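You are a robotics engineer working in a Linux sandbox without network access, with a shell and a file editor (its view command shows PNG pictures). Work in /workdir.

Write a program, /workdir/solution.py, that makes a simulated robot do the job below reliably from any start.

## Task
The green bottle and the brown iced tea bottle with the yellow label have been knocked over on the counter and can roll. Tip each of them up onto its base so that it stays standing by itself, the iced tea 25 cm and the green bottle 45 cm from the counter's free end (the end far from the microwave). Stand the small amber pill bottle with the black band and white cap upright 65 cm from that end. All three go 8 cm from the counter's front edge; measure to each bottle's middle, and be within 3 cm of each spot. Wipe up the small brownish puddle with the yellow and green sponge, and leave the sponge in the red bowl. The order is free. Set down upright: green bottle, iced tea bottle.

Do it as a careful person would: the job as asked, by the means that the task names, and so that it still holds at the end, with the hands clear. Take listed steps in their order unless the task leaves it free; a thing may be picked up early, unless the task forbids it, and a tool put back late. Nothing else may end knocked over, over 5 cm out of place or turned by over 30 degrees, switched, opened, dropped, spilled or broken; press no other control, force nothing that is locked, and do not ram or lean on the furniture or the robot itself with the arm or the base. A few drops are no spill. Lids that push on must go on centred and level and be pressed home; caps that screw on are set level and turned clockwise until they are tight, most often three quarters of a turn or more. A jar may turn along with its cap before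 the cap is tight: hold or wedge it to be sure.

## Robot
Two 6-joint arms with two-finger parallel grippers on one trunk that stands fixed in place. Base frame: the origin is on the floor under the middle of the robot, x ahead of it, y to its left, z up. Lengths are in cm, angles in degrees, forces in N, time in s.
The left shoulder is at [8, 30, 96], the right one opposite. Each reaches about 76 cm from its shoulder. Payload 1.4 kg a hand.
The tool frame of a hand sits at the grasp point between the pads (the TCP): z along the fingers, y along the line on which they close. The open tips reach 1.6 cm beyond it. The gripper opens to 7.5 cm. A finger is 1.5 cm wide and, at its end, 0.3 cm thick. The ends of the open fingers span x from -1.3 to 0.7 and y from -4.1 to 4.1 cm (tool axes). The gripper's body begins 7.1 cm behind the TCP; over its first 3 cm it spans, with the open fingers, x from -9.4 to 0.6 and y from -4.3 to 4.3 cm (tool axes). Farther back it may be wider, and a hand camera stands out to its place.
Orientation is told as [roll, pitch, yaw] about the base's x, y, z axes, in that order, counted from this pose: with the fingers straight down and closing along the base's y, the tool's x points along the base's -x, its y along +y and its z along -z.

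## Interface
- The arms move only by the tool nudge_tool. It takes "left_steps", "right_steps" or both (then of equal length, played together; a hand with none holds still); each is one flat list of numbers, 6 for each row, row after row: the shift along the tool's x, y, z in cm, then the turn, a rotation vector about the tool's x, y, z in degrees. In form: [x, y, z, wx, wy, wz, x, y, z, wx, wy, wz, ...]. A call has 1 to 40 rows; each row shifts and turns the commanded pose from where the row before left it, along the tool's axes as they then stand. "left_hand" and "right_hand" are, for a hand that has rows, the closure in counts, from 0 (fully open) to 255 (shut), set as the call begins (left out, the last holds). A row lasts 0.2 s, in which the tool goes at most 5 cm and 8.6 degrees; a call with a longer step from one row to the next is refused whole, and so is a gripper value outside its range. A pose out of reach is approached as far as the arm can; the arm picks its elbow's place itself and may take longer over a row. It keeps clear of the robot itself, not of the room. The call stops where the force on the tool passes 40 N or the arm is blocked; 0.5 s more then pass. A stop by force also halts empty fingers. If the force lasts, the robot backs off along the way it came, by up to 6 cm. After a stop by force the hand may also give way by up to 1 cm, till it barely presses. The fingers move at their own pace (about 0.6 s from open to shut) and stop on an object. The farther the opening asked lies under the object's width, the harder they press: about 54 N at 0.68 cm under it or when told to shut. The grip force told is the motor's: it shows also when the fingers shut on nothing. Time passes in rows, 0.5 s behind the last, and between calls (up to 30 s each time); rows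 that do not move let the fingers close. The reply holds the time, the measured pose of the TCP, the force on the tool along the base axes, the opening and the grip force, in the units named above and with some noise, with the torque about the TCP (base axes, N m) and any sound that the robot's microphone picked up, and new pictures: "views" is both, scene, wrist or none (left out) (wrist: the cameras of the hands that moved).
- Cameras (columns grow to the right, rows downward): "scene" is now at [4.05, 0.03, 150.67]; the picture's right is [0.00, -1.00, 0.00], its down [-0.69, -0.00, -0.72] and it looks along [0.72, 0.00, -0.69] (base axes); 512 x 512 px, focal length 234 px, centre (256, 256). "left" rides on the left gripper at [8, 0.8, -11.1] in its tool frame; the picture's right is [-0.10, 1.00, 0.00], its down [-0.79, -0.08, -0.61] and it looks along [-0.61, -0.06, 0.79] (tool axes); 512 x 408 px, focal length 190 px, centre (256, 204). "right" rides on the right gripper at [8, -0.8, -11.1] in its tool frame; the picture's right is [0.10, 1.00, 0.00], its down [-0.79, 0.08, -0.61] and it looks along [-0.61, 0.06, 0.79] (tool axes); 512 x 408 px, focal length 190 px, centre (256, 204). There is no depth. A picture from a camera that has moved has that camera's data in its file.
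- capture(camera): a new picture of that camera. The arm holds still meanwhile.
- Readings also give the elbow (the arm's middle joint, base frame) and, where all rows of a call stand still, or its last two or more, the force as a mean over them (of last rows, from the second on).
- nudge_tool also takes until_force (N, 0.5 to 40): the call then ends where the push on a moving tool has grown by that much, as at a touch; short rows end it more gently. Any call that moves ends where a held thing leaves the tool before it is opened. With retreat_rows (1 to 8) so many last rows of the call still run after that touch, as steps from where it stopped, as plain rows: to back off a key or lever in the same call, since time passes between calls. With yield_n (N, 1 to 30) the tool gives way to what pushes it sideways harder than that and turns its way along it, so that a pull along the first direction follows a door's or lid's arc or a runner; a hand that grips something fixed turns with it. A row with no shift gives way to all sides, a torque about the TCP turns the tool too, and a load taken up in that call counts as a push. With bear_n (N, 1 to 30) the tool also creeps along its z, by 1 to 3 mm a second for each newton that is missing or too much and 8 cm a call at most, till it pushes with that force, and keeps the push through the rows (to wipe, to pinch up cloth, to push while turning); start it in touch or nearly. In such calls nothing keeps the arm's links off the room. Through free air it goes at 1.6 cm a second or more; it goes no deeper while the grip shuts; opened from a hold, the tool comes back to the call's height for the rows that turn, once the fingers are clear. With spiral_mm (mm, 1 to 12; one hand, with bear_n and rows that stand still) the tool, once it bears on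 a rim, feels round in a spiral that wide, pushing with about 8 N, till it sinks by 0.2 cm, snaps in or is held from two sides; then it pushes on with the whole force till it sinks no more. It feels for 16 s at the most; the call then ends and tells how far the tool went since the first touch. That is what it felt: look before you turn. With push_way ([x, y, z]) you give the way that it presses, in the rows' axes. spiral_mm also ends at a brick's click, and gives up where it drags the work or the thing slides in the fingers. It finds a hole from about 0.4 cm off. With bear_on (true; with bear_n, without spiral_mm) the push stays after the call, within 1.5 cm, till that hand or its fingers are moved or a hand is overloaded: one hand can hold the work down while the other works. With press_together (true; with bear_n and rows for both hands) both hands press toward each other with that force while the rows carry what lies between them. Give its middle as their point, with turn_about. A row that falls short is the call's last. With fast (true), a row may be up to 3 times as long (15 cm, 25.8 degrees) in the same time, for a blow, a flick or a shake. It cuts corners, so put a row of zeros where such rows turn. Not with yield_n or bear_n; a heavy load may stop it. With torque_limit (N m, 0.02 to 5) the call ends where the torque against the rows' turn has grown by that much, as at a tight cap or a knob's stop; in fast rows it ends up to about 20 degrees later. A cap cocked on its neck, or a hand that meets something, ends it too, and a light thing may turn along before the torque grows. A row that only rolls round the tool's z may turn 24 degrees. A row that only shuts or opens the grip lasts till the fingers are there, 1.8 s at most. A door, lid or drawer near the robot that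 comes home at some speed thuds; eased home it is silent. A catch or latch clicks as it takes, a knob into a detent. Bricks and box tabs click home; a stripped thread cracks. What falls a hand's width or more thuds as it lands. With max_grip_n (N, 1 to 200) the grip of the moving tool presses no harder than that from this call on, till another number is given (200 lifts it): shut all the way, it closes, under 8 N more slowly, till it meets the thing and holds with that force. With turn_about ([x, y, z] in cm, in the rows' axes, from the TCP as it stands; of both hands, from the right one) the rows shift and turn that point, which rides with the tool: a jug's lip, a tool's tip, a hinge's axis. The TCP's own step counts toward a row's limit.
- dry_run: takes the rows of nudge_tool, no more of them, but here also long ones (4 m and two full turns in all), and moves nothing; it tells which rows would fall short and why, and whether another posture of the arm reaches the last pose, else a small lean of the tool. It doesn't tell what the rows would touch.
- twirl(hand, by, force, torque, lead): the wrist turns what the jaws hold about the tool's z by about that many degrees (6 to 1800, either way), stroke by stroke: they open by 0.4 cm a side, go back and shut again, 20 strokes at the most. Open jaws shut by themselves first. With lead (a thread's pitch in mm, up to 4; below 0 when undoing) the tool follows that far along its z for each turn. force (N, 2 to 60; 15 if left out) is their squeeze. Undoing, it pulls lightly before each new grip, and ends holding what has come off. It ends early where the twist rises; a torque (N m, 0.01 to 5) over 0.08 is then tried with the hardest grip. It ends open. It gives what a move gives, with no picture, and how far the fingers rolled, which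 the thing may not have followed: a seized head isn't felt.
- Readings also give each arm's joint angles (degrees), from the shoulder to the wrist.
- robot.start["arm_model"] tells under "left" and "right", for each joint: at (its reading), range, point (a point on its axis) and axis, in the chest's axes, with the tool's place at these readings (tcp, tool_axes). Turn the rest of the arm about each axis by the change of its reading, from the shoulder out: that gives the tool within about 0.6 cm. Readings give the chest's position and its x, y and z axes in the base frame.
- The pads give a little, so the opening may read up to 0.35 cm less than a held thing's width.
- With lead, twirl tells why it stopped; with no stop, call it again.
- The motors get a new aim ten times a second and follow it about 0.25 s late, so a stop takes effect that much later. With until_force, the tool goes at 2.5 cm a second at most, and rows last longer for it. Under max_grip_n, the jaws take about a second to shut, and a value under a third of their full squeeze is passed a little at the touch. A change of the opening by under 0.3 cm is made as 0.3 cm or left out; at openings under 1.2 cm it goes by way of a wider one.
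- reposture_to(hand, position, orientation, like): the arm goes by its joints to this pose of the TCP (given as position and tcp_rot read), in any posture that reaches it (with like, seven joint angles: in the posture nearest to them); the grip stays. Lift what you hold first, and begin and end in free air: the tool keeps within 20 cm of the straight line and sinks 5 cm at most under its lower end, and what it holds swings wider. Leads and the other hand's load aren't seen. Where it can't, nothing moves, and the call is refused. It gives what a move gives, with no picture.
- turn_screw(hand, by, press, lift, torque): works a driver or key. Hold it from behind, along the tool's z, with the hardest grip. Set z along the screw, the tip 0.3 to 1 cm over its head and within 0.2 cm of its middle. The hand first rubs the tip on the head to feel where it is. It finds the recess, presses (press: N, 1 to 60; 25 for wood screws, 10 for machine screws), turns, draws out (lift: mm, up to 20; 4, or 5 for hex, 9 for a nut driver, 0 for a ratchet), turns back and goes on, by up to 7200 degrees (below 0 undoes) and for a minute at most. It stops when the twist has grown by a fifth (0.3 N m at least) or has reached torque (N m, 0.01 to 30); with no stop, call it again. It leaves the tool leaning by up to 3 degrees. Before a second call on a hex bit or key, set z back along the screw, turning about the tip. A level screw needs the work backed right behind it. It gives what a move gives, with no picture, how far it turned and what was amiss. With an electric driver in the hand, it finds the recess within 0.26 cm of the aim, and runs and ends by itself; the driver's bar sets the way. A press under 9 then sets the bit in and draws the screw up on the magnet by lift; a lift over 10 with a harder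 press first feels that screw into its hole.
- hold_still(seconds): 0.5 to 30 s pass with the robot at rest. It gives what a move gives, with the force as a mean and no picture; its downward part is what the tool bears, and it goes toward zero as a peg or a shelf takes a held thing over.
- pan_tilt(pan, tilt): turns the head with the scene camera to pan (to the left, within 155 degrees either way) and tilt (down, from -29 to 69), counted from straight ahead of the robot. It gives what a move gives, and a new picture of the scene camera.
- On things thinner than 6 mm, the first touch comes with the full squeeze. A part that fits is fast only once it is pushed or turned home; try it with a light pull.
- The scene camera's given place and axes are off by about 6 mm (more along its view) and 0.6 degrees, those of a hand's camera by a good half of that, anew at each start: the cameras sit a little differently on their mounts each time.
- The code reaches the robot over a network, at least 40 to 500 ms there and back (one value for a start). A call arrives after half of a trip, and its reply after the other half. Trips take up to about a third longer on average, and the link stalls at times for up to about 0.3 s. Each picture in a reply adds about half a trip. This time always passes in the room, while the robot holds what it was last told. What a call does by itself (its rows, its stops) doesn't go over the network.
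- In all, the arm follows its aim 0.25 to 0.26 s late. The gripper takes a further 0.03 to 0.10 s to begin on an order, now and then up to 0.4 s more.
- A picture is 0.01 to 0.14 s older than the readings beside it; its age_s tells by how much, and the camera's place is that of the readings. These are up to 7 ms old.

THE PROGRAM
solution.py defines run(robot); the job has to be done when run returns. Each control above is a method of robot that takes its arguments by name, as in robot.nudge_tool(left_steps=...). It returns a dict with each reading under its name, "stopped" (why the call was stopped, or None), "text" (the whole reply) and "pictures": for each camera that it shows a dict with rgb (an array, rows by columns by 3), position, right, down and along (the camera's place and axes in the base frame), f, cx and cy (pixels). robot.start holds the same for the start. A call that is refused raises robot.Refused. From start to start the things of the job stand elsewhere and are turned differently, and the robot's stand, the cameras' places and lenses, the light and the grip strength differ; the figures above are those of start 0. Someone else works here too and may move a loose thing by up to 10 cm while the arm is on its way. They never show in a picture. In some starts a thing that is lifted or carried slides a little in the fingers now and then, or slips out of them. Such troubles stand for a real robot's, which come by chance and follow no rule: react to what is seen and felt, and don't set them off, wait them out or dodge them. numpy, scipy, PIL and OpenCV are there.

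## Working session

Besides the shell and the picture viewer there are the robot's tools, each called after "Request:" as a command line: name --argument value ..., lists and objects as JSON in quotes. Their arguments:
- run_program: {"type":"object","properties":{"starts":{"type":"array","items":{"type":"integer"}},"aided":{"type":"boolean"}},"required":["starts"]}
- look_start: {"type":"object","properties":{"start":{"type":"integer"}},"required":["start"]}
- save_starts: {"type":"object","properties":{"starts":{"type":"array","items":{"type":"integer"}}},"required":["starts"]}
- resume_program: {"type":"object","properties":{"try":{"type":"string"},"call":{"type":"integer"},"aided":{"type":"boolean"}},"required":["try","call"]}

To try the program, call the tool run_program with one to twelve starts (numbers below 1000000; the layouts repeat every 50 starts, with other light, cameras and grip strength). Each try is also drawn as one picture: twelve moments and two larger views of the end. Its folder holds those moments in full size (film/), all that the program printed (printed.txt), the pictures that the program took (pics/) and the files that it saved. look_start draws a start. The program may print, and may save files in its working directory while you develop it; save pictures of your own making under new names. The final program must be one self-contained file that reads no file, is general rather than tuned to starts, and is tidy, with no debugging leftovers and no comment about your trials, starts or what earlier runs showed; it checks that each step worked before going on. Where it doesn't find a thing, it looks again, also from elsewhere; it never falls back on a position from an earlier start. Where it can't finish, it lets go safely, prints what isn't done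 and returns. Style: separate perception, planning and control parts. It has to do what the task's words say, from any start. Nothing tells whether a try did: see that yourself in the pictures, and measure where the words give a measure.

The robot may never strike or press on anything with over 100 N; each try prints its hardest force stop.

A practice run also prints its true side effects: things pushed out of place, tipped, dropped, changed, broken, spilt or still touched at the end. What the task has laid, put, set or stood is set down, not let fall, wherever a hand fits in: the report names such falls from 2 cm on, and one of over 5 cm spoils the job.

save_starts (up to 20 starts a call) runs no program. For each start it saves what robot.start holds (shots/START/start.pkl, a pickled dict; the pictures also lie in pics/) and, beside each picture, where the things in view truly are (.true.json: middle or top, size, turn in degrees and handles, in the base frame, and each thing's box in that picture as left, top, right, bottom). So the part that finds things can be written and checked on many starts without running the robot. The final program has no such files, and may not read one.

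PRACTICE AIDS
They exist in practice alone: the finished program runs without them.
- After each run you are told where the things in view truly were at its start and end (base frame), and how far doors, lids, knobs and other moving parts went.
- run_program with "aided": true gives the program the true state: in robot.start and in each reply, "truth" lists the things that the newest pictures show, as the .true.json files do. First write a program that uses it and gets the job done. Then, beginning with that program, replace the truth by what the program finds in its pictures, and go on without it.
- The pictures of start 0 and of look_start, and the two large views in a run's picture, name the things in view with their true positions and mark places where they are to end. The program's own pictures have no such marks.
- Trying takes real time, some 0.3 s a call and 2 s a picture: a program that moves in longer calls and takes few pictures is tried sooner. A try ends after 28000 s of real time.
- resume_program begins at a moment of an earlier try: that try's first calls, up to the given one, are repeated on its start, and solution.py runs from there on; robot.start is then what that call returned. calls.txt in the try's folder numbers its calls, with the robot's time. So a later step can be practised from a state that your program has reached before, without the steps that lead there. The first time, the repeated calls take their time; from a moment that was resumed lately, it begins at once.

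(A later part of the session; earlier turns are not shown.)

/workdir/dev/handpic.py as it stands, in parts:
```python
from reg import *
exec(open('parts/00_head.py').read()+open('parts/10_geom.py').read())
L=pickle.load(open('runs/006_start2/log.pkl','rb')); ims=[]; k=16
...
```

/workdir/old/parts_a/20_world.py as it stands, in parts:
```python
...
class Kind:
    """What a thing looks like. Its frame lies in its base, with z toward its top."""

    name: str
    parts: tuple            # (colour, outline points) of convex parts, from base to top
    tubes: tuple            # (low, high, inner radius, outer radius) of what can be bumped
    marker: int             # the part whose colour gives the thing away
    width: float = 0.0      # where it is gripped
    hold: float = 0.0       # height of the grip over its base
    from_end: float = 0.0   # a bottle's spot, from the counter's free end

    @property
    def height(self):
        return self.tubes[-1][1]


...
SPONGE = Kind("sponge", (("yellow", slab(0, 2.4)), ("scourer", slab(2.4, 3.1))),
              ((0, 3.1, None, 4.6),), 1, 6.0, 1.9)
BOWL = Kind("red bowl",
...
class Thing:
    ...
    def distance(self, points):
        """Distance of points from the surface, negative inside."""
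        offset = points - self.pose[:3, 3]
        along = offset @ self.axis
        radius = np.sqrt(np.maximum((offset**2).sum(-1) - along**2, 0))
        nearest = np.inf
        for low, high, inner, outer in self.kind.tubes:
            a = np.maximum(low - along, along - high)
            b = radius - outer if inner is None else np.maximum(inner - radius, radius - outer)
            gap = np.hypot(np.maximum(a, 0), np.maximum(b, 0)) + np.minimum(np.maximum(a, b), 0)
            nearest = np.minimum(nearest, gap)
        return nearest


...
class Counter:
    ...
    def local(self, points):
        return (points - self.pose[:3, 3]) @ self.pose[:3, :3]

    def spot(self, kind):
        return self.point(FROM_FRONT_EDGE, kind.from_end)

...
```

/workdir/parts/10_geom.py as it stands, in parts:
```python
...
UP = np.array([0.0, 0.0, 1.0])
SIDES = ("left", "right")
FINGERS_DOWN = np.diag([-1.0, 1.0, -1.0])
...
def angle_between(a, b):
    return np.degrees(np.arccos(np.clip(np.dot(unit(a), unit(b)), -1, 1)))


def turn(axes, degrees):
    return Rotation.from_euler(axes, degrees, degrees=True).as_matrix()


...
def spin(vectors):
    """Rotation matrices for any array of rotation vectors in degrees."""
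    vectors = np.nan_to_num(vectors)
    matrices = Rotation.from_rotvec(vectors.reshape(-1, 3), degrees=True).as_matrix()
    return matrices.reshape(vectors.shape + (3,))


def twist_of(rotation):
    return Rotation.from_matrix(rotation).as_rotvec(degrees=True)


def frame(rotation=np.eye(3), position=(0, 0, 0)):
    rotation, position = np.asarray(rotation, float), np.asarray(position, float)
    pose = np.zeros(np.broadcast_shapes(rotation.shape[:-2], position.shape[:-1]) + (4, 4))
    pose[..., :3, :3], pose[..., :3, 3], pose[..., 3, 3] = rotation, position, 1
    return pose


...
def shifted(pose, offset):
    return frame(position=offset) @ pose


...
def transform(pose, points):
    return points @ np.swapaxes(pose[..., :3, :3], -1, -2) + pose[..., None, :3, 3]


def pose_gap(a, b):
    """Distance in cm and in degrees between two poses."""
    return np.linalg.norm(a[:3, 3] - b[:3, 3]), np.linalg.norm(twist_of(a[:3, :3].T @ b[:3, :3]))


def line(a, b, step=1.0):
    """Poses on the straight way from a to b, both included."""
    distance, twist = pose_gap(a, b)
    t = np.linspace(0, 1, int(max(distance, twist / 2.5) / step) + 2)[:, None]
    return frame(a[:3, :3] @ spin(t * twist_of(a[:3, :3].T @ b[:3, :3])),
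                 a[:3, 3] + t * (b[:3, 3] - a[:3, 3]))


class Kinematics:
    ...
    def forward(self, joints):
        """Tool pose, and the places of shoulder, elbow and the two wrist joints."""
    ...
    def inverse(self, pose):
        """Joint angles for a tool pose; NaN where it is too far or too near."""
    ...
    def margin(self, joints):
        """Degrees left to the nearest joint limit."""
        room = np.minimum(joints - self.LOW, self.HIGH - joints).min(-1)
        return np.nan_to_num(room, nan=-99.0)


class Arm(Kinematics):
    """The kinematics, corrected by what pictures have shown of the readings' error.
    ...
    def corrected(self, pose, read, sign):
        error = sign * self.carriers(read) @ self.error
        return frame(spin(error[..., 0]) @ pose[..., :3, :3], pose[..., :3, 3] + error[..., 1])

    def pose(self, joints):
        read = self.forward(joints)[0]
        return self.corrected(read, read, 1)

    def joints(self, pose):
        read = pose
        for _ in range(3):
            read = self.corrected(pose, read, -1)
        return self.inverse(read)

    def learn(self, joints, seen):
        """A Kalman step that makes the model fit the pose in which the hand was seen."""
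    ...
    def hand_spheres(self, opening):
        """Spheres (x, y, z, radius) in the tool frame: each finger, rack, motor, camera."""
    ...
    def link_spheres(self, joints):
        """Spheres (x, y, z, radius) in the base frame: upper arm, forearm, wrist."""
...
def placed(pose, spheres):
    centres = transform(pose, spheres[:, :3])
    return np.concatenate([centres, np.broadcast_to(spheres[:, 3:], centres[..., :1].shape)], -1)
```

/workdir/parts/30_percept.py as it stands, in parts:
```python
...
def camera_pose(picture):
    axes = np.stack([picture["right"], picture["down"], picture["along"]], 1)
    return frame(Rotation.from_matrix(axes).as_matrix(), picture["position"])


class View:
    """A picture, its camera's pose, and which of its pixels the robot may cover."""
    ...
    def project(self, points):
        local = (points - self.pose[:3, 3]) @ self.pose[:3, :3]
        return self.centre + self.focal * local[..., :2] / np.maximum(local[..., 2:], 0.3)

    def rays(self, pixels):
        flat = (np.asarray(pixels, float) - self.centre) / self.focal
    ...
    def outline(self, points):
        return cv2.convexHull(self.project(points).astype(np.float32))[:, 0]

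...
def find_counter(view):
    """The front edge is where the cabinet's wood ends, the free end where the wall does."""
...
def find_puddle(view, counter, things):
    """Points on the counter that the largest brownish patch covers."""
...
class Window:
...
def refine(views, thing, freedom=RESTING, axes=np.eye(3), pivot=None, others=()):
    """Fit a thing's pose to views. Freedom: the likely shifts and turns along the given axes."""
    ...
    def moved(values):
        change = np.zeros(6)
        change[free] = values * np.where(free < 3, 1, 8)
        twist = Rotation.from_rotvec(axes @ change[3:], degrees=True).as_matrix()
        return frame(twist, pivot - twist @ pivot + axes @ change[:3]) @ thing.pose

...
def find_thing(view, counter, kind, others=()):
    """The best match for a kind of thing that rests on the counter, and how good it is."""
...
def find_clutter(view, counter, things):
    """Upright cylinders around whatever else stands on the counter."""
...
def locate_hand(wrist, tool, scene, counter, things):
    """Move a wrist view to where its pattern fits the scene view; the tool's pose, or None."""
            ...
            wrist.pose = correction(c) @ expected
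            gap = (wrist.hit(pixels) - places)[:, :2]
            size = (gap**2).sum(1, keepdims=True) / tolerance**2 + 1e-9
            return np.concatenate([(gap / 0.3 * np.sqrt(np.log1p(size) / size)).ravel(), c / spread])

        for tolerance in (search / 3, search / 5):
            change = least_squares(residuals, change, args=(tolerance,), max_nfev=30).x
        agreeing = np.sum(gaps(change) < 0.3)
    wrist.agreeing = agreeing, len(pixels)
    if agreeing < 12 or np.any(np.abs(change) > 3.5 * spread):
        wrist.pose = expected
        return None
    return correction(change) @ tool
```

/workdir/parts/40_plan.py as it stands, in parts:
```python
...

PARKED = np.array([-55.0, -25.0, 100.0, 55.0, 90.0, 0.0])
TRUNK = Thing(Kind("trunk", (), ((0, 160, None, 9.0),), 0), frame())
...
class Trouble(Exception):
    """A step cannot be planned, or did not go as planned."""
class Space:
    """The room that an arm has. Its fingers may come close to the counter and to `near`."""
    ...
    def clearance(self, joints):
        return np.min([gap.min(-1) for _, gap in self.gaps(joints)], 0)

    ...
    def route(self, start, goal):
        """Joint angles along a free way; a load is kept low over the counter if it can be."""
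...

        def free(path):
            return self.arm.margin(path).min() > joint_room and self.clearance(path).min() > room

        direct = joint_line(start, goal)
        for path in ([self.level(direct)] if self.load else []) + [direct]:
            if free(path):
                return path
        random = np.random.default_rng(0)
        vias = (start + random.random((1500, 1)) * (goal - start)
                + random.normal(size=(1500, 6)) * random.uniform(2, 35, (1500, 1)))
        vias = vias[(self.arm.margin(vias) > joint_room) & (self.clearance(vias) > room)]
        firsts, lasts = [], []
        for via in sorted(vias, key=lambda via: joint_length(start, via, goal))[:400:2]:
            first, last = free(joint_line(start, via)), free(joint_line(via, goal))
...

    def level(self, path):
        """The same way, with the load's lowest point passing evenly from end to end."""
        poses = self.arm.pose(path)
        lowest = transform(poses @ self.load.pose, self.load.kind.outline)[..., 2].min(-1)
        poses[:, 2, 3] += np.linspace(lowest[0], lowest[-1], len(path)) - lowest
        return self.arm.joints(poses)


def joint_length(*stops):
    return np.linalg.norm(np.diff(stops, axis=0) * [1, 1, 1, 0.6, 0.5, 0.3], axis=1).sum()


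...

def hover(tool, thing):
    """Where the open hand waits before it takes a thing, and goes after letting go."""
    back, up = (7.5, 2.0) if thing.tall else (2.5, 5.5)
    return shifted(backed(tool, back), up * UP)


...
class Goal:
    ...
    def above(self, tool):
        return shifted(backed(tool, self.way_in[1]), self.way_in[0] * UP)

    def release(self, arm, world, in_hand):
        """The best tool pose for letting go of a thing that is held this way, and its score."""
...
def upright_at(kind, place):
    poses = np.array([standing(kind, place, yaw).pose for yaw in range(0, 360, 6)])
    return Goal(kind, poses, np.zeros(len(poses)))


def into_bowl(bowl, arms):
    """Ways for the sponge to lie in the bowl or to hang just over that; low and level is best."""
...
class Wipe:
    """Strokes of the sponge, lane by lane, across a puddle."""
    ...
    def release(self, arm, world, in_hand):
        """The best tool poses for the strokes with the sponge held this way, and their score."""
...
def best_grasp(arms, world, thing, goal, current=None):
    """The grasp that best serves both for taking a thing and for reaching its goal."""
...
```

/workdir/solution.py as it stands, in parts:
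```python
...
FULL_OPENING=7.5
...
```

```bash
cd /workdir; python3 - <<'E'
w=open('parts/20_world.py').read()
w=w.replace('''    from_end: float = 0.0   # a bottle's spot, from the counter's free end
''','''    from_end: float = 0.0   # a bottle's spot, from the counter's free end
    core: tuple = (0, 0)    # half length and width of a box that the tubes are wrapped round
''')
w=w.replace("((0, 3.1, None, 4.6),), 1, 6.0, 1.9)","((0, 3.1, None, 0.6),), 1, 6.0, 2.2, core=(3.9, 2.4))")
w=w.replace('''        offset = points - self.pose[:3, 3]
        along = offset @ self.axis
        radius = np.sqrt(np.maximum((offset**2).sum(-1) - along**2, 0))
''','''        local = (points - self.pose[:3, 3]) @ self.pose[:3, :3]
        x, y = (np.maximum(np.abs(local[..., i]) - self.kind.core[i], 0) for i in (0, 1))
        along, radius = local[..., 2], np.hypot(x, y)
''')
open('parts/20_world.py','w').write(w)
p=open('parts/40_plan.py').read()
a=p.index("        def free(path):"); b=p.index("    def level(")
p=p[:a]+'''        def free(path):
            return (self.arm.margin(path) > joint_room) & (self.clearance(path) > room)

        direct = joint_line(start, goal)
        for path in ([self.level(direct)] if self.load else []) + [direct]:
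            if free(path).all():
                return path
        stops = connect(start, goal, free)
        if stops is None:
            raise Trouble(f"the {self.arm.side} arm finds no free way")
        return joint_line(*shorten(stops, free))

'''+p[b:]
a=p.index("def joint_length"); b=p.index("def hover(")
p=p[:a]+'''def joint_distance(a, b):
    return np.linalg.norm((a - b) * [1, 1, 1, 0.6, 0.5, 0.3], axis=-1)


def joint_line(*stops):
    return np.vstack([np.linspace(a, b, int(joint_distance(a, b) / 1.5) + 2)
                      for a, b in zip(stops, stops[1:])])


def connect(start, goal, free):
    """Stops of a free way in joint space, from two random trees that grow toward each other."""
    random = np.random.default_rng(0)
    trees = [[start]], [[goal]]

    def grow(tree, target, steps):
        branch = min(tree, key=lambda branch: joint_distance(branch[-1], target))
        path = joint_line(branch[-1], target)[:steps]
        count = np.argmin(np.append(free(path), False))
        if count > 1:
            tree.append(branch + [path[count - 1]])
        return tree[-1], count == len(path)

    for attempt in range(600):
        near = start + random.random() * (goal - start) + random.normal(0, 35, 6)
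        branch, _ = grow(trees[attempt % 2], near - [0, 15, 10, 0, 0, 0], 16)
        other, met = grow(trees[1 - attempt % 2], branch[-1], None)
        if met:
            return (branch + other[-2::-1])[::(-1) ** attempt]
    return None


def shorten(stops, free):
    random = np.random.default_rng(0)
    for _ in range(60):
        i, j = sorted(random.random(2) * (len(stops) - 1))
        a, b = (stops[int(t)] + t % 1 * (stops[int(t) + 1] - stops[int(t)]) for t in (i, j))
        if int(i) < int(j) and free(joint_line(a, b)).all():
            stops = stops[:int(i) + 1] + [a, b] + stops[int(j) + 1:]
    return stops


'''+p[b:]
p=p.replace("PARKED = np.array([-55.0, -25.0, 100.0, 55.0, 90.0, 0.0])","PARKED = np.array([-80.0, -25.0, 90.0, 55.0, 90.0, 0.0])")
open('parts/40_plan.py','w').write(p)
E
export OMP_NUM_THREADS=1; (timeout 550 python3 dev/t_plan.py 0 2 > /tmp/p0.txt 2>&1 & timeout 550 python3 dev/t_plan.py 1 2 > /tmp/p1.txt 2>&1; wait); sort -n /tmp/p0.txt /tmp/p1.txt
```

```text
 0 [ 33 -50] | r 0.88 1.00  th 40 h3 0.5s | r 0.94 0.66  th 25 h3 1.2s | l 0.88 1.00  th 60 h3 0.6s | l 0.97 1.10  th 40 0.7s | l 1.00 0.02  th 35 0.7s
 1 [ 33 -50] | r 0.88 1.00  th 40 h3 0.7s | r 0.94 0.66  th 25 h3 1.4s | l 0.88 1.00  th 60 h3 0.5s | l 0.97 1.10  th 40 0.7s | l 0.94 -0.29  th 45 0.7s
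 2 [ 33 -40] | l 0.97 1.00  th 40 h2 0.5s | r 0.82 0.92  th 25 h2 1.1s | l 0.88 1.00  th 60 h3 0.3s | l 0.94 1.10  th 45 0.5s | l 0.97 0.39  th 40 0.5s
 3 [ 33 -40] | l 0.97 1.00  th 40 h2 0.5s | r 0.82 0.92  th 25 h2 1.0s | l 0.88 1.00  th 60 h3 0.3s | l 0.94 1.10  th 45 0.9s | l 0.84 -0.40  th 45 0.7s
 4 [ 28 -65] | r 1.00 0.78  th 35 h3 1.0s | r 0.82 0.55  th 25 h2 0.1s | l 0.88 1.00  th 60 h3 0.7s | l 0.29 0.88  th 40 1.5s | l 0.07 -0.29  th 40 0.3s
 5 [ 33 -50] | r 0.88 1.00  th 40 h3 0.5s | r 0.94 0.66  th 25 h3 1.2s | l 0.88 1.00  th 60 h3 0.5s | l 0.47 1.10  th 45 1.2s | NONE(47) 0.6s
 6 [ 33 -40] | l 0.97 1.00  th 40 h2 0.5s | r 0.82 0.92  th 25 h2 1.0s | l 0.88 1.00  th 60 h4 0.5s | l 0.94 1.10  th 45 0.9s | l 1.00 -0.13  th 35 0.7s
 7 [ 33 -55] | r 1.00 1.00  th 35 h3 0.7s | r 0.94 0.79  th 25 h2 0.1s | l 0.88 1.00  th 60 h3 0.3s | l 1.00 1.03  th 35 0.3s | l 0.90 0.59  th 35 0.9s
 8 [ 28 -45] | l 0.97 0.76  th 40 h3 0.3s | r 0.82 0.65  th 25 h2 0.1s | l 0.88 1.00  th 60 h3 0.1s | l 1.00 1.10  th 35 0.4s | l 0.91 0.80  th 50 0.9s
 9 [ 33 -50] | r 0.88 1.00  th 40 h3 0.5s | r 0.94 0.66  th 25 h3 1.2s | l 0.88 1.00  th 60 h3 0.5s | l 0.97 1.10  th 40 0.7s | l 0.97 0.39  th 40 1.0s
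10 [ 33 -50] | r 0.88 1.00  th 40 h3 0.5s | r 0.94 0.66  th 25 h3 1.2s | l 0.88 1.00  th 60 h3 0.5s | l 0.40 1.10  th 45 1.7s | l 0.40 0.55  th 45 0.7s
11 [ 33 -55] | r 1.00 1.00  th 35 h3 0.7s | r 0.94 0.79  th 25 h2 0.1s | l 0.88 1.00  th 60 h3 0.3s | l 1.00 1.03  th 35 0.3s | l 0.91 0.80  th 50 0.9s
12 [ 33 -50] | r 0.88 1.00  th 40 h3 0.5s | r 0.94 0.66  th 25 h3 1.2s | l 0.88 1.00  th 60 h3 0.5s | l 0.97 1.10  th 40 0.7s | l 0.90 0.56  th 35 0.8s
13 [ 28 -25] | l 1.00 0.87  th 35 h3 0.1s | r 0.71 0.58  th 30 h2 0.1s | l 0.88 1.00  th 60 h3 0.1s | l 0.91 1.09  th 50 1.0s | l 0.84 0.49  th 45 1.1s
14 [ 33 -50] | r 0.88 1.00  th 40 h3 0.5s | r 0.94 0.66  th 25 h3 1.2s | l 0.88 1.00  th 60 h3 0.5s | l 0.97 1.10  th 40 0.7s | l 0.90 -0.36  th 35 0.7s
15 [ 33 -50] | r 0.88 1.00  th 40 h3 0.5s | r 0.94 0.66  th 25 h3 1.2s | l 0.88 1.00  th 60 h3 0.6s | NONE(3) 0.4s | NONE(3) 0.2s
16 [ 28 -45] | l 0.97 0.76  th 40 h3 0.3s | r 0.82 0.65  th 25 h2 0.1s | l 0.88 1.00  th 60 h3 0.1s | l 1.00 1.10  th 35 0.4s | l 1.00 0.02  th 35 0.8s
17 [ 33 -60] | r 1.00 1.00  th 35 h3 1.0s | r 0.82 1.00  th 25 h2 0.1s | l 0.88 1.00  th 60 h3 0.6s | l 1.00 1.10  th 35 0.4s | l 0.97 -0.63  th 40 0.7s
18 [ 33 -55] | r 1.00 1.00  th 35 h3 0.7s | r 0.94 0.79  th 25 h2 0.1s | l 0.88 1.00  th 60 h3 0.3s | l 1.00 1.03  th 35 0.3s | l 0.84 -0.40  th 45 0.8s
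19 [ 33 -50] | r 0.88 1.00  th 40 h3 0.5s | r 0.94 0.66  th 25 h3 1.3s | l 0.88 1.00  th 60 h3 0.5s | l 0.29 1.10  th 45 1.7s | l 0.28 -0.42  th 40 0.4s
20 [ 33 -50] | r 0.88 1.00  th 40 h3 0.5s | r 0.94 0.66  th 25 h3 1.1s | l 0.88 1.00  th 60 h3 0.5s | l 0.97 1.10  th 40 0.6s | l 0.84 0.49  th 45 0.7s
21 [ 28 -45] | l 0.97 0.76  th 40 h3 0.3s | r 0.82 0.65  th 25 h2 0.1s | l 0.88 1.00  th 60 h3 0.1s | NONE(0) 0.0s | NONE(0) 0.2s
22 [ 33 -50] | r 0.88 1.00  th 40 h3 0.5s | r 0.94 0.66  th 25 h3 1.1s | l 0.88 1.00  th 60 h3 0.5s | l 0.97 1.10  th 40 0.6s | l 0.78 -0.48  th 55 0.7s
23 [ 28 -55] | r 0.97 0.95  th 40 h3 0.5s | r 0.94 0.63  th 25 h3 1.0s | l 0.88 1.00  th 60 h4 0.5s | l 0.56 1.10  th 30 0.4s | l 0.47 0.95  th 45 0.4s
24 [ 33 -60] | r 1.00 1.00  th 35 h3 0.9s | r 0.82 1.00  th 25 h2 0.1s | l 0.88 1.00  th 60 h3 0.6s | l 1.00 1.10  th 35 0.3s | l 0.97 0.29  th 40 0.7s
25 [ 33 -50] | r 0.88 1.00  th 40 h3 0.5s | r 0.94 0.66  th 25 h3 1.1s | l 0.88 1.00  th 60 h3 0.5s | l 0.97 1.10  th 40 0.7s | l 0.87 0.16  th 40 0.7s
26 [ 33 -50] | r 0.88 1.00  th 40 h3 0.5s | r 0.94 0.66  th 25 h3 1.2s | l 0.88 1.00  th 60 h3 0.5s | l 0.73 1.10  th 45 0.5s | l 0.67 0.59  th 35 0.8s
27 [ 28 -45] | l 0.97 0.76  th 40 h3 0.3s | r 0.82 0.65  th 25 h2 0.1s | l 0.88 1.00  th 60 h3 0.1s | l 1.00 1.10  th 35 0.4s | l 0.94 0.95  th 45 0.3s
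28 [ 28 -45] | l 0.97 0.76  th 40 h3 0.3s | r 0.82 0.65  th 25 h2 0.1s | l 0.88 1.00  th 60 h3 0.1s | l 0.86 1.10  th 35 0.4s | l 0.86 0.79  th 35 0.3s
29 [ 33 -40] | l 0.97 1.00  th 40 h2 0.5s | r 0.82 0.92  th 25 h2 1.1s | l 0.88 1.00  th 60 h3 0.3s | l 0.94 1.10  th 45 0.9s | l 0.90 0.73  th 35 0.8s
30 [ 28 -45] | l 0.97 0.76  th 40 h3 0.3s | r 0.82 0.65  th 25 h2 0.1s | l 0.88 1.00  th 60 h4 0.5s | l 0.88 1.10  th 35 0.4s | l 0.88 0.02  th 35 0.8s
31 [ 33 -55] | r 1.00 1.00  th 35 h3 0.7s | r 0.94 0.79  th 25 h2 0.1s | l 0.88 1.00  th 60 h3 0.3s | l 1.00 1.03  th 35 0.3s | l 0.78 0.30  th 55 0.9s
32 [ 28 -65] | r 1.00 0.78  th 35 h3 1.0s | r 0.82 0.55  th 25 h2 0.1s | l 0.88 1.00  th 60 h3 0.1s | l -0.03 0.07  th 20 2.0s | NONE(14) 0.3s
33 [ 33 -50] | r 0.88 1.00  th 40 h3 0.5s | r 0.94 0.66  th 25 h3 1.2s | l 0.88 1.00  th 60 h3 0.5s | l 0.97 1.10  th 40 0.7s | l 0.94 -0.14  th 45 0.8s
34 [ 33 -60] | r 1.00 1.00  th 35 h3 0.9s | r 0.82 1.00  th 25 h2 0.1s | l 0.88 1.00  th 60 h3 0.5s | NONE(0) 0.0s | NONE(0) 0.2s
35 [ 33 -55] | r 1.00 1.00  th 35 h3 0.7s | r 0.94 0.79  th 25 h2 0.1s | l 0.88 1.00  th 60 h3 0.3s | l 1.00 1.03  th 35 0.3s | NONE(73) 0.9s
36 [ 33 -40] | l 0.97 1.00  th 40 h2 0.5s | r 0.82 0.92  th 25 h2 1.0s | l 0.88 1.00  th 60 h3 0.3s | l 0.51 1.10  th 50 1.0s | l 0.41 0.10  th 50 0.5s
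37 [ 33 -70] | r 1.00 1.00  th 35 h3 0.8s | r 0.82 0.92  th 25 h2 0.1s | l 0.88 1.00  th 60 h3 0.4s | l 0.97 1.10  th 40 0.7s | NONE(48) 0.6s
38 [ 33 -50] | r 0.88 1.00  th 40 h3 0.6s | r 0.94 0.66  th 25 h3 1.2s | l 0.88 1.00  th 60 h3 0.5s | l 0.71 1.10  th 45 0.4s | l 0.58 -0.56  th 40 0.8s
39 [ 33 -50] | r 0.88 1.00  th 40 h3 0.5s | r 0.94 0.66  th 25 h3 1.2s | l 0.88 1.00  th 60 h3 0.5s | l 0.97 1.10  th 40 0.7s | NONE(53) 0.7s
40 [ 33 -50] | r 0.88 1.00  th 40 h3 0.5s | r 0.94 0.66  th 25 h3 1.1s | l 0.88 1.00  th 60 h3 0.5s | l 0.97 1.10  th 40 0.6s | NONE(40) 0.6s
41 [ 33 -70] | r 1.00 1.00  th 35 h3 0.8s | r 0.82 0.92  th 25 h2 0.1s | l 0.88 1.00  th 60 h3 0.3s | NONE(0) 0.0s | NONE(0) 0.3s
42 [ 33 -55] | r 1.00 1.00  th 35 h3 0.7s | r 0.94 0.79  th 25 h2 0.1s | l 0.88 1.00  th 60 h3 0.3s | l 1.00 1.03  th 35 0.3s | NONE(50) 0.6s
43 [ 33 -50] | r 0.88 1.00  th 40 h3 0.6s | r 0.94 0.66  th 25 h3 1.2s | l 0.88 1.00  th 60 h3 0.6s | l 0.97 1.10  th 40 0.7s | l 0.87 0.16  th 40 0.7s
44 [ 33 -60] | r 1.00 1.00  th 35 h3 1.0s | r 0.82 1.00  th 25 h2 0.1s | l 0.88 1.00  th 60 h3 0.7s | l 1.00 1.10  th 35 0.5s | l 0.94 0.60  th 45 0.7s
45 [ 33 -50] | r 0.88 1.00  th 40 h3 0.5s | r 0.94 0.66  th 25 h3 1.2s | l 0.88 1.00  th 60 h3 0.6s | l 0.11 0.38  th 35 3.6s | l 0.11 0.86  th 35 0.4s
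46 [ 33 -60] | r 1.00 1.00  th 35 h3 0.9s | r 0.82 1.00  th 25 h2 0.1s | l 0.88 1.00  th 60 h3 0.6s | l 1.00 1.10  th 35 0.4s | l 1.00 0.02  th 35 1.1s
47 [ 33 -70] | r 1.00 1.00  th 35 h3 0.9s | r 0.82 0.92  th 25 h2 0.1s | l 0.88 1.00  th 60 h3 0.4s | l 0.97 1.10  th 40 0.9s | l 0.81 0.10  th 50 0.9s
48 [ 28 -65] | r 1.00 0.78  th 35 h3 0.9s | r 0.82 0.55  th 25 h2 0.1s | l 0.88 1.00  th 60 h3 0.3s | NONE(9) 1.2s | r 0.63 0.49  th 45 0.4s
49 [ 33 -70] | r 1.00 1.00  th 35 h3 1.0s | r 0.82 0.92  th 25 h2 0.1s | l 0.88 1.00  th 60 h3 0.4s | l 0.77 1.10  th 45 1.8s | NONE(67) 0.8s
```

```bash
cd /workdir; python3 - <<'E'
g=open('parts/10_geom.py').read()
g=g.replace('''    def joints(self, pose):
        read = pose
        for _ in range(3):
            read = self.corrected(pose, read, -1)
        return self.inverse(read)
''','''    def as_read(self, pose):
        read = pose
        for _ in range(3):
            read = self.corrected(pose, read, -1)
        return read

    def joints(self, pose):
        return self.inverse(self.as_read(pose))
''')
open('parts/10_geom.py','w').write(g)
p=open('parts/30_percept.py').read()
p=p.replace("    wrist.agreeing = agreeing, len(pixels)\n","")
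open('parts/30_percept.py','w').write(p)
E
cat > parts/50_control.py <<'E'

# ======================================================================================
# Control
# ======================================================================================

STILL = np.zeros((1, 6))


class Hand:
    """One arm: follows tool paths and gives its newest readings."""

    def __init__(self, rig, side):
        self.rig, self.side, self.arm = rig, side, Arm(side)
        self.mount = np.linalg.inv(self.read_pose) @ camera_pose(rig.reply["pictures"][side])

    def reading(self, name):
        return self.rig.reply[f"{self.side}_{name}"]

    @property
    def read_pose(self):
        return frame(turn("xyz", self.reading("tcp_rot")) @ FINGERS_DOWN, self.reading("position"))

    @property
    def pose(self):
        return self.arm.corrected(self.read_pose, self.read_pose, 1)

    @property
    def joints(self):
        return np.delete(self.reading("joint angles"), 2)

    @property
    def width(self):
        return self.reading("grip_width")

    @property
    def spheres(self):
        return [placed(self.pose, group) for group in self.arm.hand_spheres(self.width)]

    def nudge(self, rows, **options):
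        steps = [float(value) for value in np.ravel(rows)]
        self.rig.reply = self.rig.robot.nudge_tool(**{f"{self.side}_steps": steps}, **options)
        return self.rig.reply

    def run(self, path, pace, **options):
        """Go along poses as the arm reads them, at about `pace` cm a row."""
        rows = paced_rows(path, pace)
        for first in range(0, len(rows), 40):
            reply = self.nudge(rows[first:first + 40], **options)
            if reply["stopped"]:
                raise Trouble(f"the {self.side} arm was stopped: {reply['stopped']}")
            if "out of reach" in reply["text"]:
                return

    def follow(self, joints, pace=2.5):
        self.run(self.arm.forward(joints)[0], pace)
        if joint_distance(self.joints, joints[-1]) > 12:
            raise Trouble(f"the {self.side} arm did not arrive")

    def move(self, *targets, pace=1.2, **options):
        stops = [self.pose, *targets]
        path = np.vstack([line(a, b) for a, b in zip(stops, stops[1:])])
        self.run(self.arm.as_read(path), pace, **options)

    def settle(self, target, tolerance=0.25):
        """Go straight to a pose and take out what the soft joints leave over."""
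        for _ in range(3):
            distance, twist = pose_gap(self.pose, target)
            if distance < tolerance and twist < 6 * tolerance:
                return
            self.move(target)
        if pose_gap(self.pose, target)[0] > 1.5:
            raise Trouble(f"the {self.side} hand did not arrive")

    def bearing_down(self, force):
        return {"bear_n": force, "push_way": [float(v) for v in -self.pose[2, :3]]}

    def touch_down(self, force):
        """Lower the hand till what it holds rests on something."""
        for _ in range(4):
            height = self.pose[2, 3]
            if self.nudge(STILL.repeat(6, 0), **self.bearing_down(force))["stopped"]:
                raise Trouble(f"the {self.side} arm was stopped: {self.rig.reply['stopped']}")
            if height - self.pose[2, 3] < 0.3:
                return

    def grip(self, opening, force=200):
        closure = int(round(255 * (1 - min(opening / FULL_OPENING, 1))))
        self.nudge(STILL.repeat(5, 0), max_grip_n=force, **{f"{self.side}_hand": closure})


def paced_rows(path, pace):
    """Evenly paced steps along a dense path that start and end gently."""
    def steps(poses):
        step = np.linalg.inv(poses[:-1]) @ poses[1:]
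        return np.hstack([step[:, :3, 3], twist_of(step[:, :3, :3])])

    fine = steps(path)
    size = np.maximum(np.linalg.norm(fine[:, :3], axis=1), np.linalg.norm(fine[:, 3:], axis=1) / 2.4)
    along = np.concatenate([[0], np.cumsum(size + 1e-6)])
    count = int(along[-1] / pace) + (3 if along[-1] > pace else 1)
    speed = np.minimum(1, np.minimum(np.arange(count) + 1, count - np.arange(count)) / 3)
    marks = np.interp(np.concatenate([[0], np.cumsum(speed)]) / speed.sum() * along[-1],
                      along, np.arange(len(path)))
    index = np.minimum(marks.astype(int), len(fine) - 1)
    part = fine[index] * (marks - index)[:, None]
    return steps(path[index] @ frame(spin(part[:, 3:]), part[:, :3]))


class Rig:
    """The robot, with its two hands and three cameras."""

    def __init__(self, robot):
        self.robot, self.reply = robot, robot.start
        self.hands = {side: Hand(self, side) for side in SIDES}

    def turn_head(self, pan, tilt):
        self.reply = self.robot.pan_tilt(pan=float(pan), tilt=float(tilt))

    def scene_view(self, counter=None):
        picture = self.reply["pictures"]["scene"]
        parts = [group for hand in self.hands.values()
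                 for group in hand.spheres + hand.arm.link_spheres(hand.joints)]
        return View(picture, camera_pose(picture), parts, counter)

    def wrist_view(self, hand, counter):
        return View(self.reply["pictures"][hand.side], hand.pose @ hand.mount, hand.spheres[:-1], counter)
E
cat > parts/60_job.py <<'E'


# ======================================================================================
# The job
# ======================================================================================

GRIP_FORCE = {TEA: 45, GREEN: 40, PILLS: 30, SPONGE: 12}


class Job:
    def __init__(self, robot):
        self.rig = Rig(robot)
        self.arms = [hand.arm for hand in self.rig.hands.values()]
        self.world = None

    def survey(self):
        self.rig.turn_head(0, 45)
        counter = find_counter(self.rig.scene_view())
        view = self.rig.scene_view(counter)
        things = {}
        for kind in (BOWL, SPONGE, TEA, PILLS, GREEN):
            thing, match = find_thing(view, counter, kind, list(things.values()))
            note("survey", kind.name, match, thing and counter.local(thing.middle), thing and thing.axis)
            if match > 0.45:
                things[kind] = thing
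        clutter = find_clutter(view, counter, list(things.values()))
        self.world = World(view, counter, things, clutter, find_puddle(view, counter, [*things.values(), *clutter]))
        note("counter", counter.pose[:3, 3], "puddle", None if self.world.puddle is None else len(self.world.puddle) / 9)

    def look(self, hand, load=None):
        world = self.world
        hand.nudge(STILL, views="both")
        view = self.rig.wrist_view(hand, world.counter)
        things = world.others() + ([load.moved(hand.pose)] if load else [])
        tool = locate_hand(view, hand.pose, world.view, world.counter, things)
        note("look", hand.side, hand.joints, None if tool is None else pose_gap(tool, hand.pose))
        if tool is not None:
            hand.arm.learn(hand.joints, tool)
        view.pose = hand.pose @ hand.mount
        return view

    def watch(self, hand, kind):
        view = self.look(hand)
        freedom = np.array([2.0, 2.0, 0.3, 0, 0, 15.0])
        thing, (match,) = refine([view], self.world.things[kind], freedom, others=self.world.others(kind))
        note("watch", kind.name, match, thing.middle - self.world.things[kind].middle, angle_between(thing.axis, self.world.things[kind].axis))
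        shot(view, [thing])
        self.world.things[kind] = thing
        return thing

    def inspect(self, hand, load):
        view = self.look(hand, load)
        freedom = np.array([1.0, 0.2, 1.0, 2.0, 8.0, 2.0])
        thing, (match,) = refine([view], load.moved(hand.pose), freedom, hand.pose[:3, :3], hand.pose[:3, 3])
        note("inspect", match, pose_gap(thing.pose, hand.pose @ load.pose), thing.middle, thing.axis)
        shot(view, [thing])
        return thing.moved(np.linalg.inv(hand.pose))

    def travel(self, hand, joints, load=None):
        world = self.world
        space = Space(hand.arm, world.counter, world.others(), opening=hand.width, load=load)
        hand.follow(space.route(hand.joints, joints), 1.5 if load else 2.5)

    def take(self, kind, goal):
        world, grasp = self.world, None
        for attempt in range(4):
            thing = world.things[kind]
            grasp = best_grasp(self.arms, world, thing, goal, grasp)
            if grasp is None:
                raise Trouble(f"no way to take the {kind.name}")
            hand = self.rig.hands[grasp.arm.side]
            note("grasp", hand.side, grasp.score, grasp.pose[:3, 3], grasp.pose[:3, 2])
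            distance, twist = pose_gap(hand.pose, hover(grasp.pose, thing))
            if distance < 1.5 and twist < 6:
                break
            self.travel(hand, hand.arm.joints(hover(grasp.pose, thing)))
            self.watch(hand, kind)
        relative = np.linalg.inv(thing.pose) @ grasp.pose
        hand.settle(hover(grasp.pose, thing))
        thing = self.watch(hand, kind)
        target = thing.pose @ relative
        hand.settle(hover(target, thing), 0.2)
        hand.move(target)
        hand.settle(target, 0.2)
        thing = self.watch(hand, kind)
        hand.grip(0, GRIP_FORCE[kind])
        note("gripped", hand.width, hand.pose[:3, 3] - target[:3, 3])
        load = world.things.pop(kind).moved(np.linalg.inv(hand.pose))
        hand.move(shifted(hand.pose, LIFT * UP))
        return hand, self.inspect(hand, load)

    def put(self, hand, load, goal):
        for attempt in range(3):
            tool, score = goal.release(hand.arm, self.world, load.pose)
            note("release", score, tool[:3, 3], tool[:3, 2])
            if not np.isfinite(score):
                raise Trouble("no way to set it down")
            distance, twist = pose_gap(hand.pose, goal.above(tool))
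            if distance < 1.5 and twist < 6:
                break
            self.travel(hand, hand.arm.joints(goal.above(tool)), load)
            load = self.inspect(hand, load)
        hand.settle(goal.above(tool))
        hand.settle(shifted(tool, 0.7 * UP))
        hand.touch_down(4)
        note("down", hand.pose[:3, 3] - tool[:3, 3], hand.width)
        load = self.inspect(hand, load)
        hand.grip(FULL_OPENING if load.kind is not SPONGE else 6.8)
        thing = self.world.things[load.kind] = load.moved(hand.pose)
        hand.move(hover(hand.pose, thing))
        self.travel(hand, PARKED)
        hand.grip(FULL_OPENING)

    def wipe(self, hand, load):
        tools, score = Wipe(self.world.puddle).release(hand.arm, self.world, load.pose)
        note("wipe", score, tools[:, :3, 3])
        self.travel(hand, hand.arm.joints(shifted(tools[0], LIFT * UP)), load)
        load = self.inspect(hand, load)
        hand.settle(shifted(tools[0], 0.7 * UP))
        hand.touch_down(5)
        note("down", hand.pose[:3, 3] - tools[0][:3, 3], hand.width)
        tools[:, 2, 3] = hand.pose[2, 3]
        hand.move(*tools[1:], pace=1.5, **hand.bearing_down(5))
        note("wiped", hand.pose[:3, 3] - tools[-1][:3, 3], hand.width)
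        hand.move(shifted(hand.pose, LIFT * UP))
        return self.inspect(hand, load)

    def run(self):
        for hand in self.rig.hands.values():
            hand.follow(joint_line(hand.joints, PARKED))
        for kind in BOTTLES:
            self.survey()
            goal = upright_at(kind, self.world.counter.spot(kind))
            self.put(*self.take(kind, goal), goal)
        self.survey()
        hand, load = self.take(SPONGE, Wipe(self.world.puddle))
        load = self.wipe(hand, load)
        self.put(hand, load, into_bowl(self.world.things[BOWL], self.arms))
        self.survey()


def run(robot):
    Job(robot).run()
E
cat > dev/spy.py <<'E'


# ---- development only ----
import pickle, traceback, time as _time
np.set_printoptions(precision=2, suppress=True, linewidth=200)
_LOG, _N = [], [0]
def note(*a):
    print(f"[{len(_LOG)}]", *[("%.2f" % x if isinstance(x, (float, np.floating)) else np.round(x, 2) if isinstance(x, tuple) else x) for x in a])
def shot(view, things):
    im = np.clip(view.rgb * 80, 0, 255); im[..., 2] += 50 * (1 - view.free); im = np.clip(im, 0, 255).astype('u1')
    for t in things:
        for c, p in t.kind.parts:
            o = view.outline(transform(t.pose, p))
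            cv2.polylines(im, [(np.clip(o, -3000, 3000) * 16).astype('i4')], True, (255, 0, 255), 1, cv2.LINE_AA, 4)
    cv2.imwrite('fit_%03d_%d.png' % (len(_LOG), _N[0]), im[..., ::-1]); _N[0] += 1
class _Spy:
    def __init__(self, robot):
        self._r, self.start, self.Refused = robot, robot.start, robot.Refused
        self._t = open('calls_full.txt', 'w')
    def __getattr__(self, name):
        def call(**k):
            r = getattr(self._r, name)(**k)
            _LOG.append((name, k, r))
            s = 'left' if 'left_steps' in k else 'right'
            self._t.write(f"[{len(_LOG)}] {name} {({a: (len(b) // 6 if 'steps' in a else b) for a, b in k.items()})} t={r.get('time')} p={r.get(s + '_position')} F={r.get(s + '_wrist_force')} w={r.get(s + '_grip_width')} g={r.get(s + '_grip_force')} stop={r.get('stopped')} | {r['text'][:r['text'].find('time')][:300]!r}\n"); self._t.flush()
            if r.get('stopped') or 'sound' in r: note('  reply:', r.get('stopped'), r.get('sound'))
            return r
        return call
_run = run
def run(robot):
    try:
        _run(_Spy(robot))
    except Exception:
        traceback.print_exc(file=__import__('sys').stdout)
    finally:
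        pickle.dump((robot.start, _LOG), open('log.pkl', 'wb'))
E
cat > dev/b.sh <<'E'
#!/bin/bash
cd /workdir; cat parts/*.py dev/spy.py "$@" > solution.py; python3 -c "import solution"
E
chmod +x dev/b.sh; dev/b.sh
```

```text
(no output)
```

Request:
run_program --starts '[8]' --aided true

```text
start 8: the program ran to its end; ended at 98 s after 45 calls; force stops 0; side effects: iced tea is still touched; sponge was laid on the spill, not wiped over it; picture: runs/007_start8/film.png
truly, at the start (base frame, cm): pill bottle middle [52.5, 30.0, 98.6], turned 0.0 degrees; counter top top [63.5, 22.0, 92.5], turned 0.0 degrees; green bottle middle [49.7, 1.6, 95.2], turned -88.0 degrees; iced tea bottle middle [39.2, -17.1, 95.8], turned -87.0 degrees; sponge middle [33.4, 46.1, 94.1]; red bowl middle [72.1, 28.3, 95.5], turned 51.0 degrees; pill bottle cap middle [52.5, 30.0, 104.4], turned 0.0 degrees; lid middle [29.5, -17.6, 95.8], turned -87.0 degrees; green bottle cap middle [42.6, 1.6, 95.2], turned -88.0 degrees; second counter drawer middle [50.3, 48.0, 77.3], slid to 0.0 (shut 0.0, open 40.0)
truly, at the end (base frame, cm): pill bottle middle [52.5, 30.0, 98.6], turned 0.0 degrees; counter top top [63.5, 22.0, 92.5], turned 0.0 degrees; green bottle middle [36.9, 0.8, 99.9], turned 72.0 degrees; iced tea bottle middle [38.1, -17.6, 97.1], turned -78.0 degrees; sponge middle [33.4, 46.1, 94.1]; red bowl middle [72.1, 28.3, 95.5], turned 51.0 degrees; lid middle [28.4, -18.1, 97.5], turned -78.0 degrees; green bottle cap middle [36.9, 0.8, 107.0], turned 72.0 degrees; top counter drawer middle [50.3, -12.0, 77.3], slid to 0.0 (shut 0.0, open 40.0); orange marmalade jar middle [72.0, -16.0, 97.6], turned 0.0 degrees; lid middle [72.0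, -16.0, 102.4], turned 0.0 degrees; can of kidney beans middle [70.0, 2.0, 98.0], turned 0.0 degrees
truly, parts that move: second counter drawer slides from 0 (shut) to 400 (open) mm: 0 at the start, 0 to 0 on the way, 0 at the end; top counter drawer slides from 0 (shut) to 400 (open) mm: 0 at the start, 0 to 0 on the way, 0 at the end; middle counter drawer slides from 0 (shut) to 400 (open) mm: 0 at the start, 0 to 0 on the way, 0 at the end
.14]
[10] watch green bottle 0.95 [-0.05  0.03 -0.02] 0.16
[14] look left [ 35.5  39.3  63.6  45.6 111.   27.9] [0.14 0.36]
[14] watch green bottle 0.96 [ 0.26 -0.21 -0.1 ] 0.98
[15] gripped 5.28 [ 0.1  -0.07  0.03]
[17] look left [ 35.5  41.   57.5  53.2 111.   28. ] [0.12 0.39]
[17] inspect 0.97 [0.69 2.73] [48.34  2.2  95.74] [-1.    0.02  0.09]
[17] release 0.76 [35.73  1.74 99.21] [-0.17 -0.72 -0.67]
[19] look left [ 21.   20.   96.6  56.4  43.4 101.8] [1.06 1.32]
[19] inspect 0.97 [0.5 2.1] [ 35.29   1.87 101.11] [-0.02 -0.06  1.  ]
[19] release 0.90 [35.81  1.5  99.13] [-0.16 -0.74 -0.65]
[21] look left [ 20.5  19.9  95.8  56.3  40.2 103.4] [0.08 0.11]
[21] inspect 0.97 [0.12 0.44] [ 35.58   1.76 102.31] [ 0.01 -0.02  1.  ]
[21] release 0.94 [35.86  1.45 99.14] [-0.16 -0.75 -0.65]
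[26] down [ 0.08 -0.26 -0.17] 5.28
[27] look left [ 20.7  21.6 100.8  46.9  37.8 104. ] [0.14 0.34]
[27] inspect 0.97 [0.07 0.33] [ 35.96   1.43 100.08] [-0.01  0.03  1.  ]
[32] survey red bowl 0.83 [43.21 71.89  2.95] [0. 0. 1.]
[32] survey sponge 0.87 [ 5.14 90.06  1.55] [0. 0. 1.]
[32] survey iced tea bottle 0.65 [10.17 26.82  3.3 ] [-1.   -0.03  0.  ]
[32] survey pill bottle 0.82 [24.13 73.8   6.2 ] [0. 0. 1.]
[32] survey green bottle 0.86 [ 8.3  44.6   7.65] [0. 0. 1.]
[32] counter [ 27.27 -43.39  92.5 ] puddle 57.67
[32] grasp right 1.70 [ 39.27 -16.66  95.44] [ 0.42  0.01 -0.91]
[34] look right [24.   4.9 88.4 63.  99.4 19.9] [1.11 3.03]
[34] watch iced tea bottle 0.74 [ 0.46  0.04 -0.47] 0.28
[34] grasp right 1.59 [ 39.73 -16.61  94.97] [ 0.42  0.02 -0.91]
[36] look right [23.2  7.7 85.8 63.9 99.4 16.6] [0.19 0.24]
[36] watch iced tea bottle 0.73 [ 0.04  0.04 -0.13] 0.31
[42] look right [ 21.9   9.7 101.7  45.7  98.1  15.2] [0.1  0.18]
[42] watch iced tea bottle 0.48 [ 0.05  0.43 -0.04] 1.89
[43] gripped 6.33 [-0.02 -0.03 -0.12]
[45] look right [21.9  9.7 97.9 52.5 97.9 15.2] [0.1  0.21]
[45] inspect 0.45 [ 3.72 11.36] [ 36.58 -16.76  94.93] [-0.96 -0.09  0.25]
[45] release -inf [ 37.14 -18.95 101.1 ] [-0.81 -0.03 -0.59]
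Traceback (most recent call last):
  File "solution.py", line 1337, in run
    _run(_Spy(robot))
    ~~~~^^^^^^^^^^^^^
  File "solution.py", line 1305, in run
    Job(robot).run()
    ~~~~~~~~~~~~~~^^
  File "solution.py", line 1296, in run
    self.put(*self.take(kind, goal), goal)
    ~~~~~~~~^^^^^^^^^^^^^^^^^^^^^^^^^^^^^^
  File "solution.py", line 1259, in put
    raise Trouble("no way to set it down")
<run_path>.Trouble: no way to set it down
```

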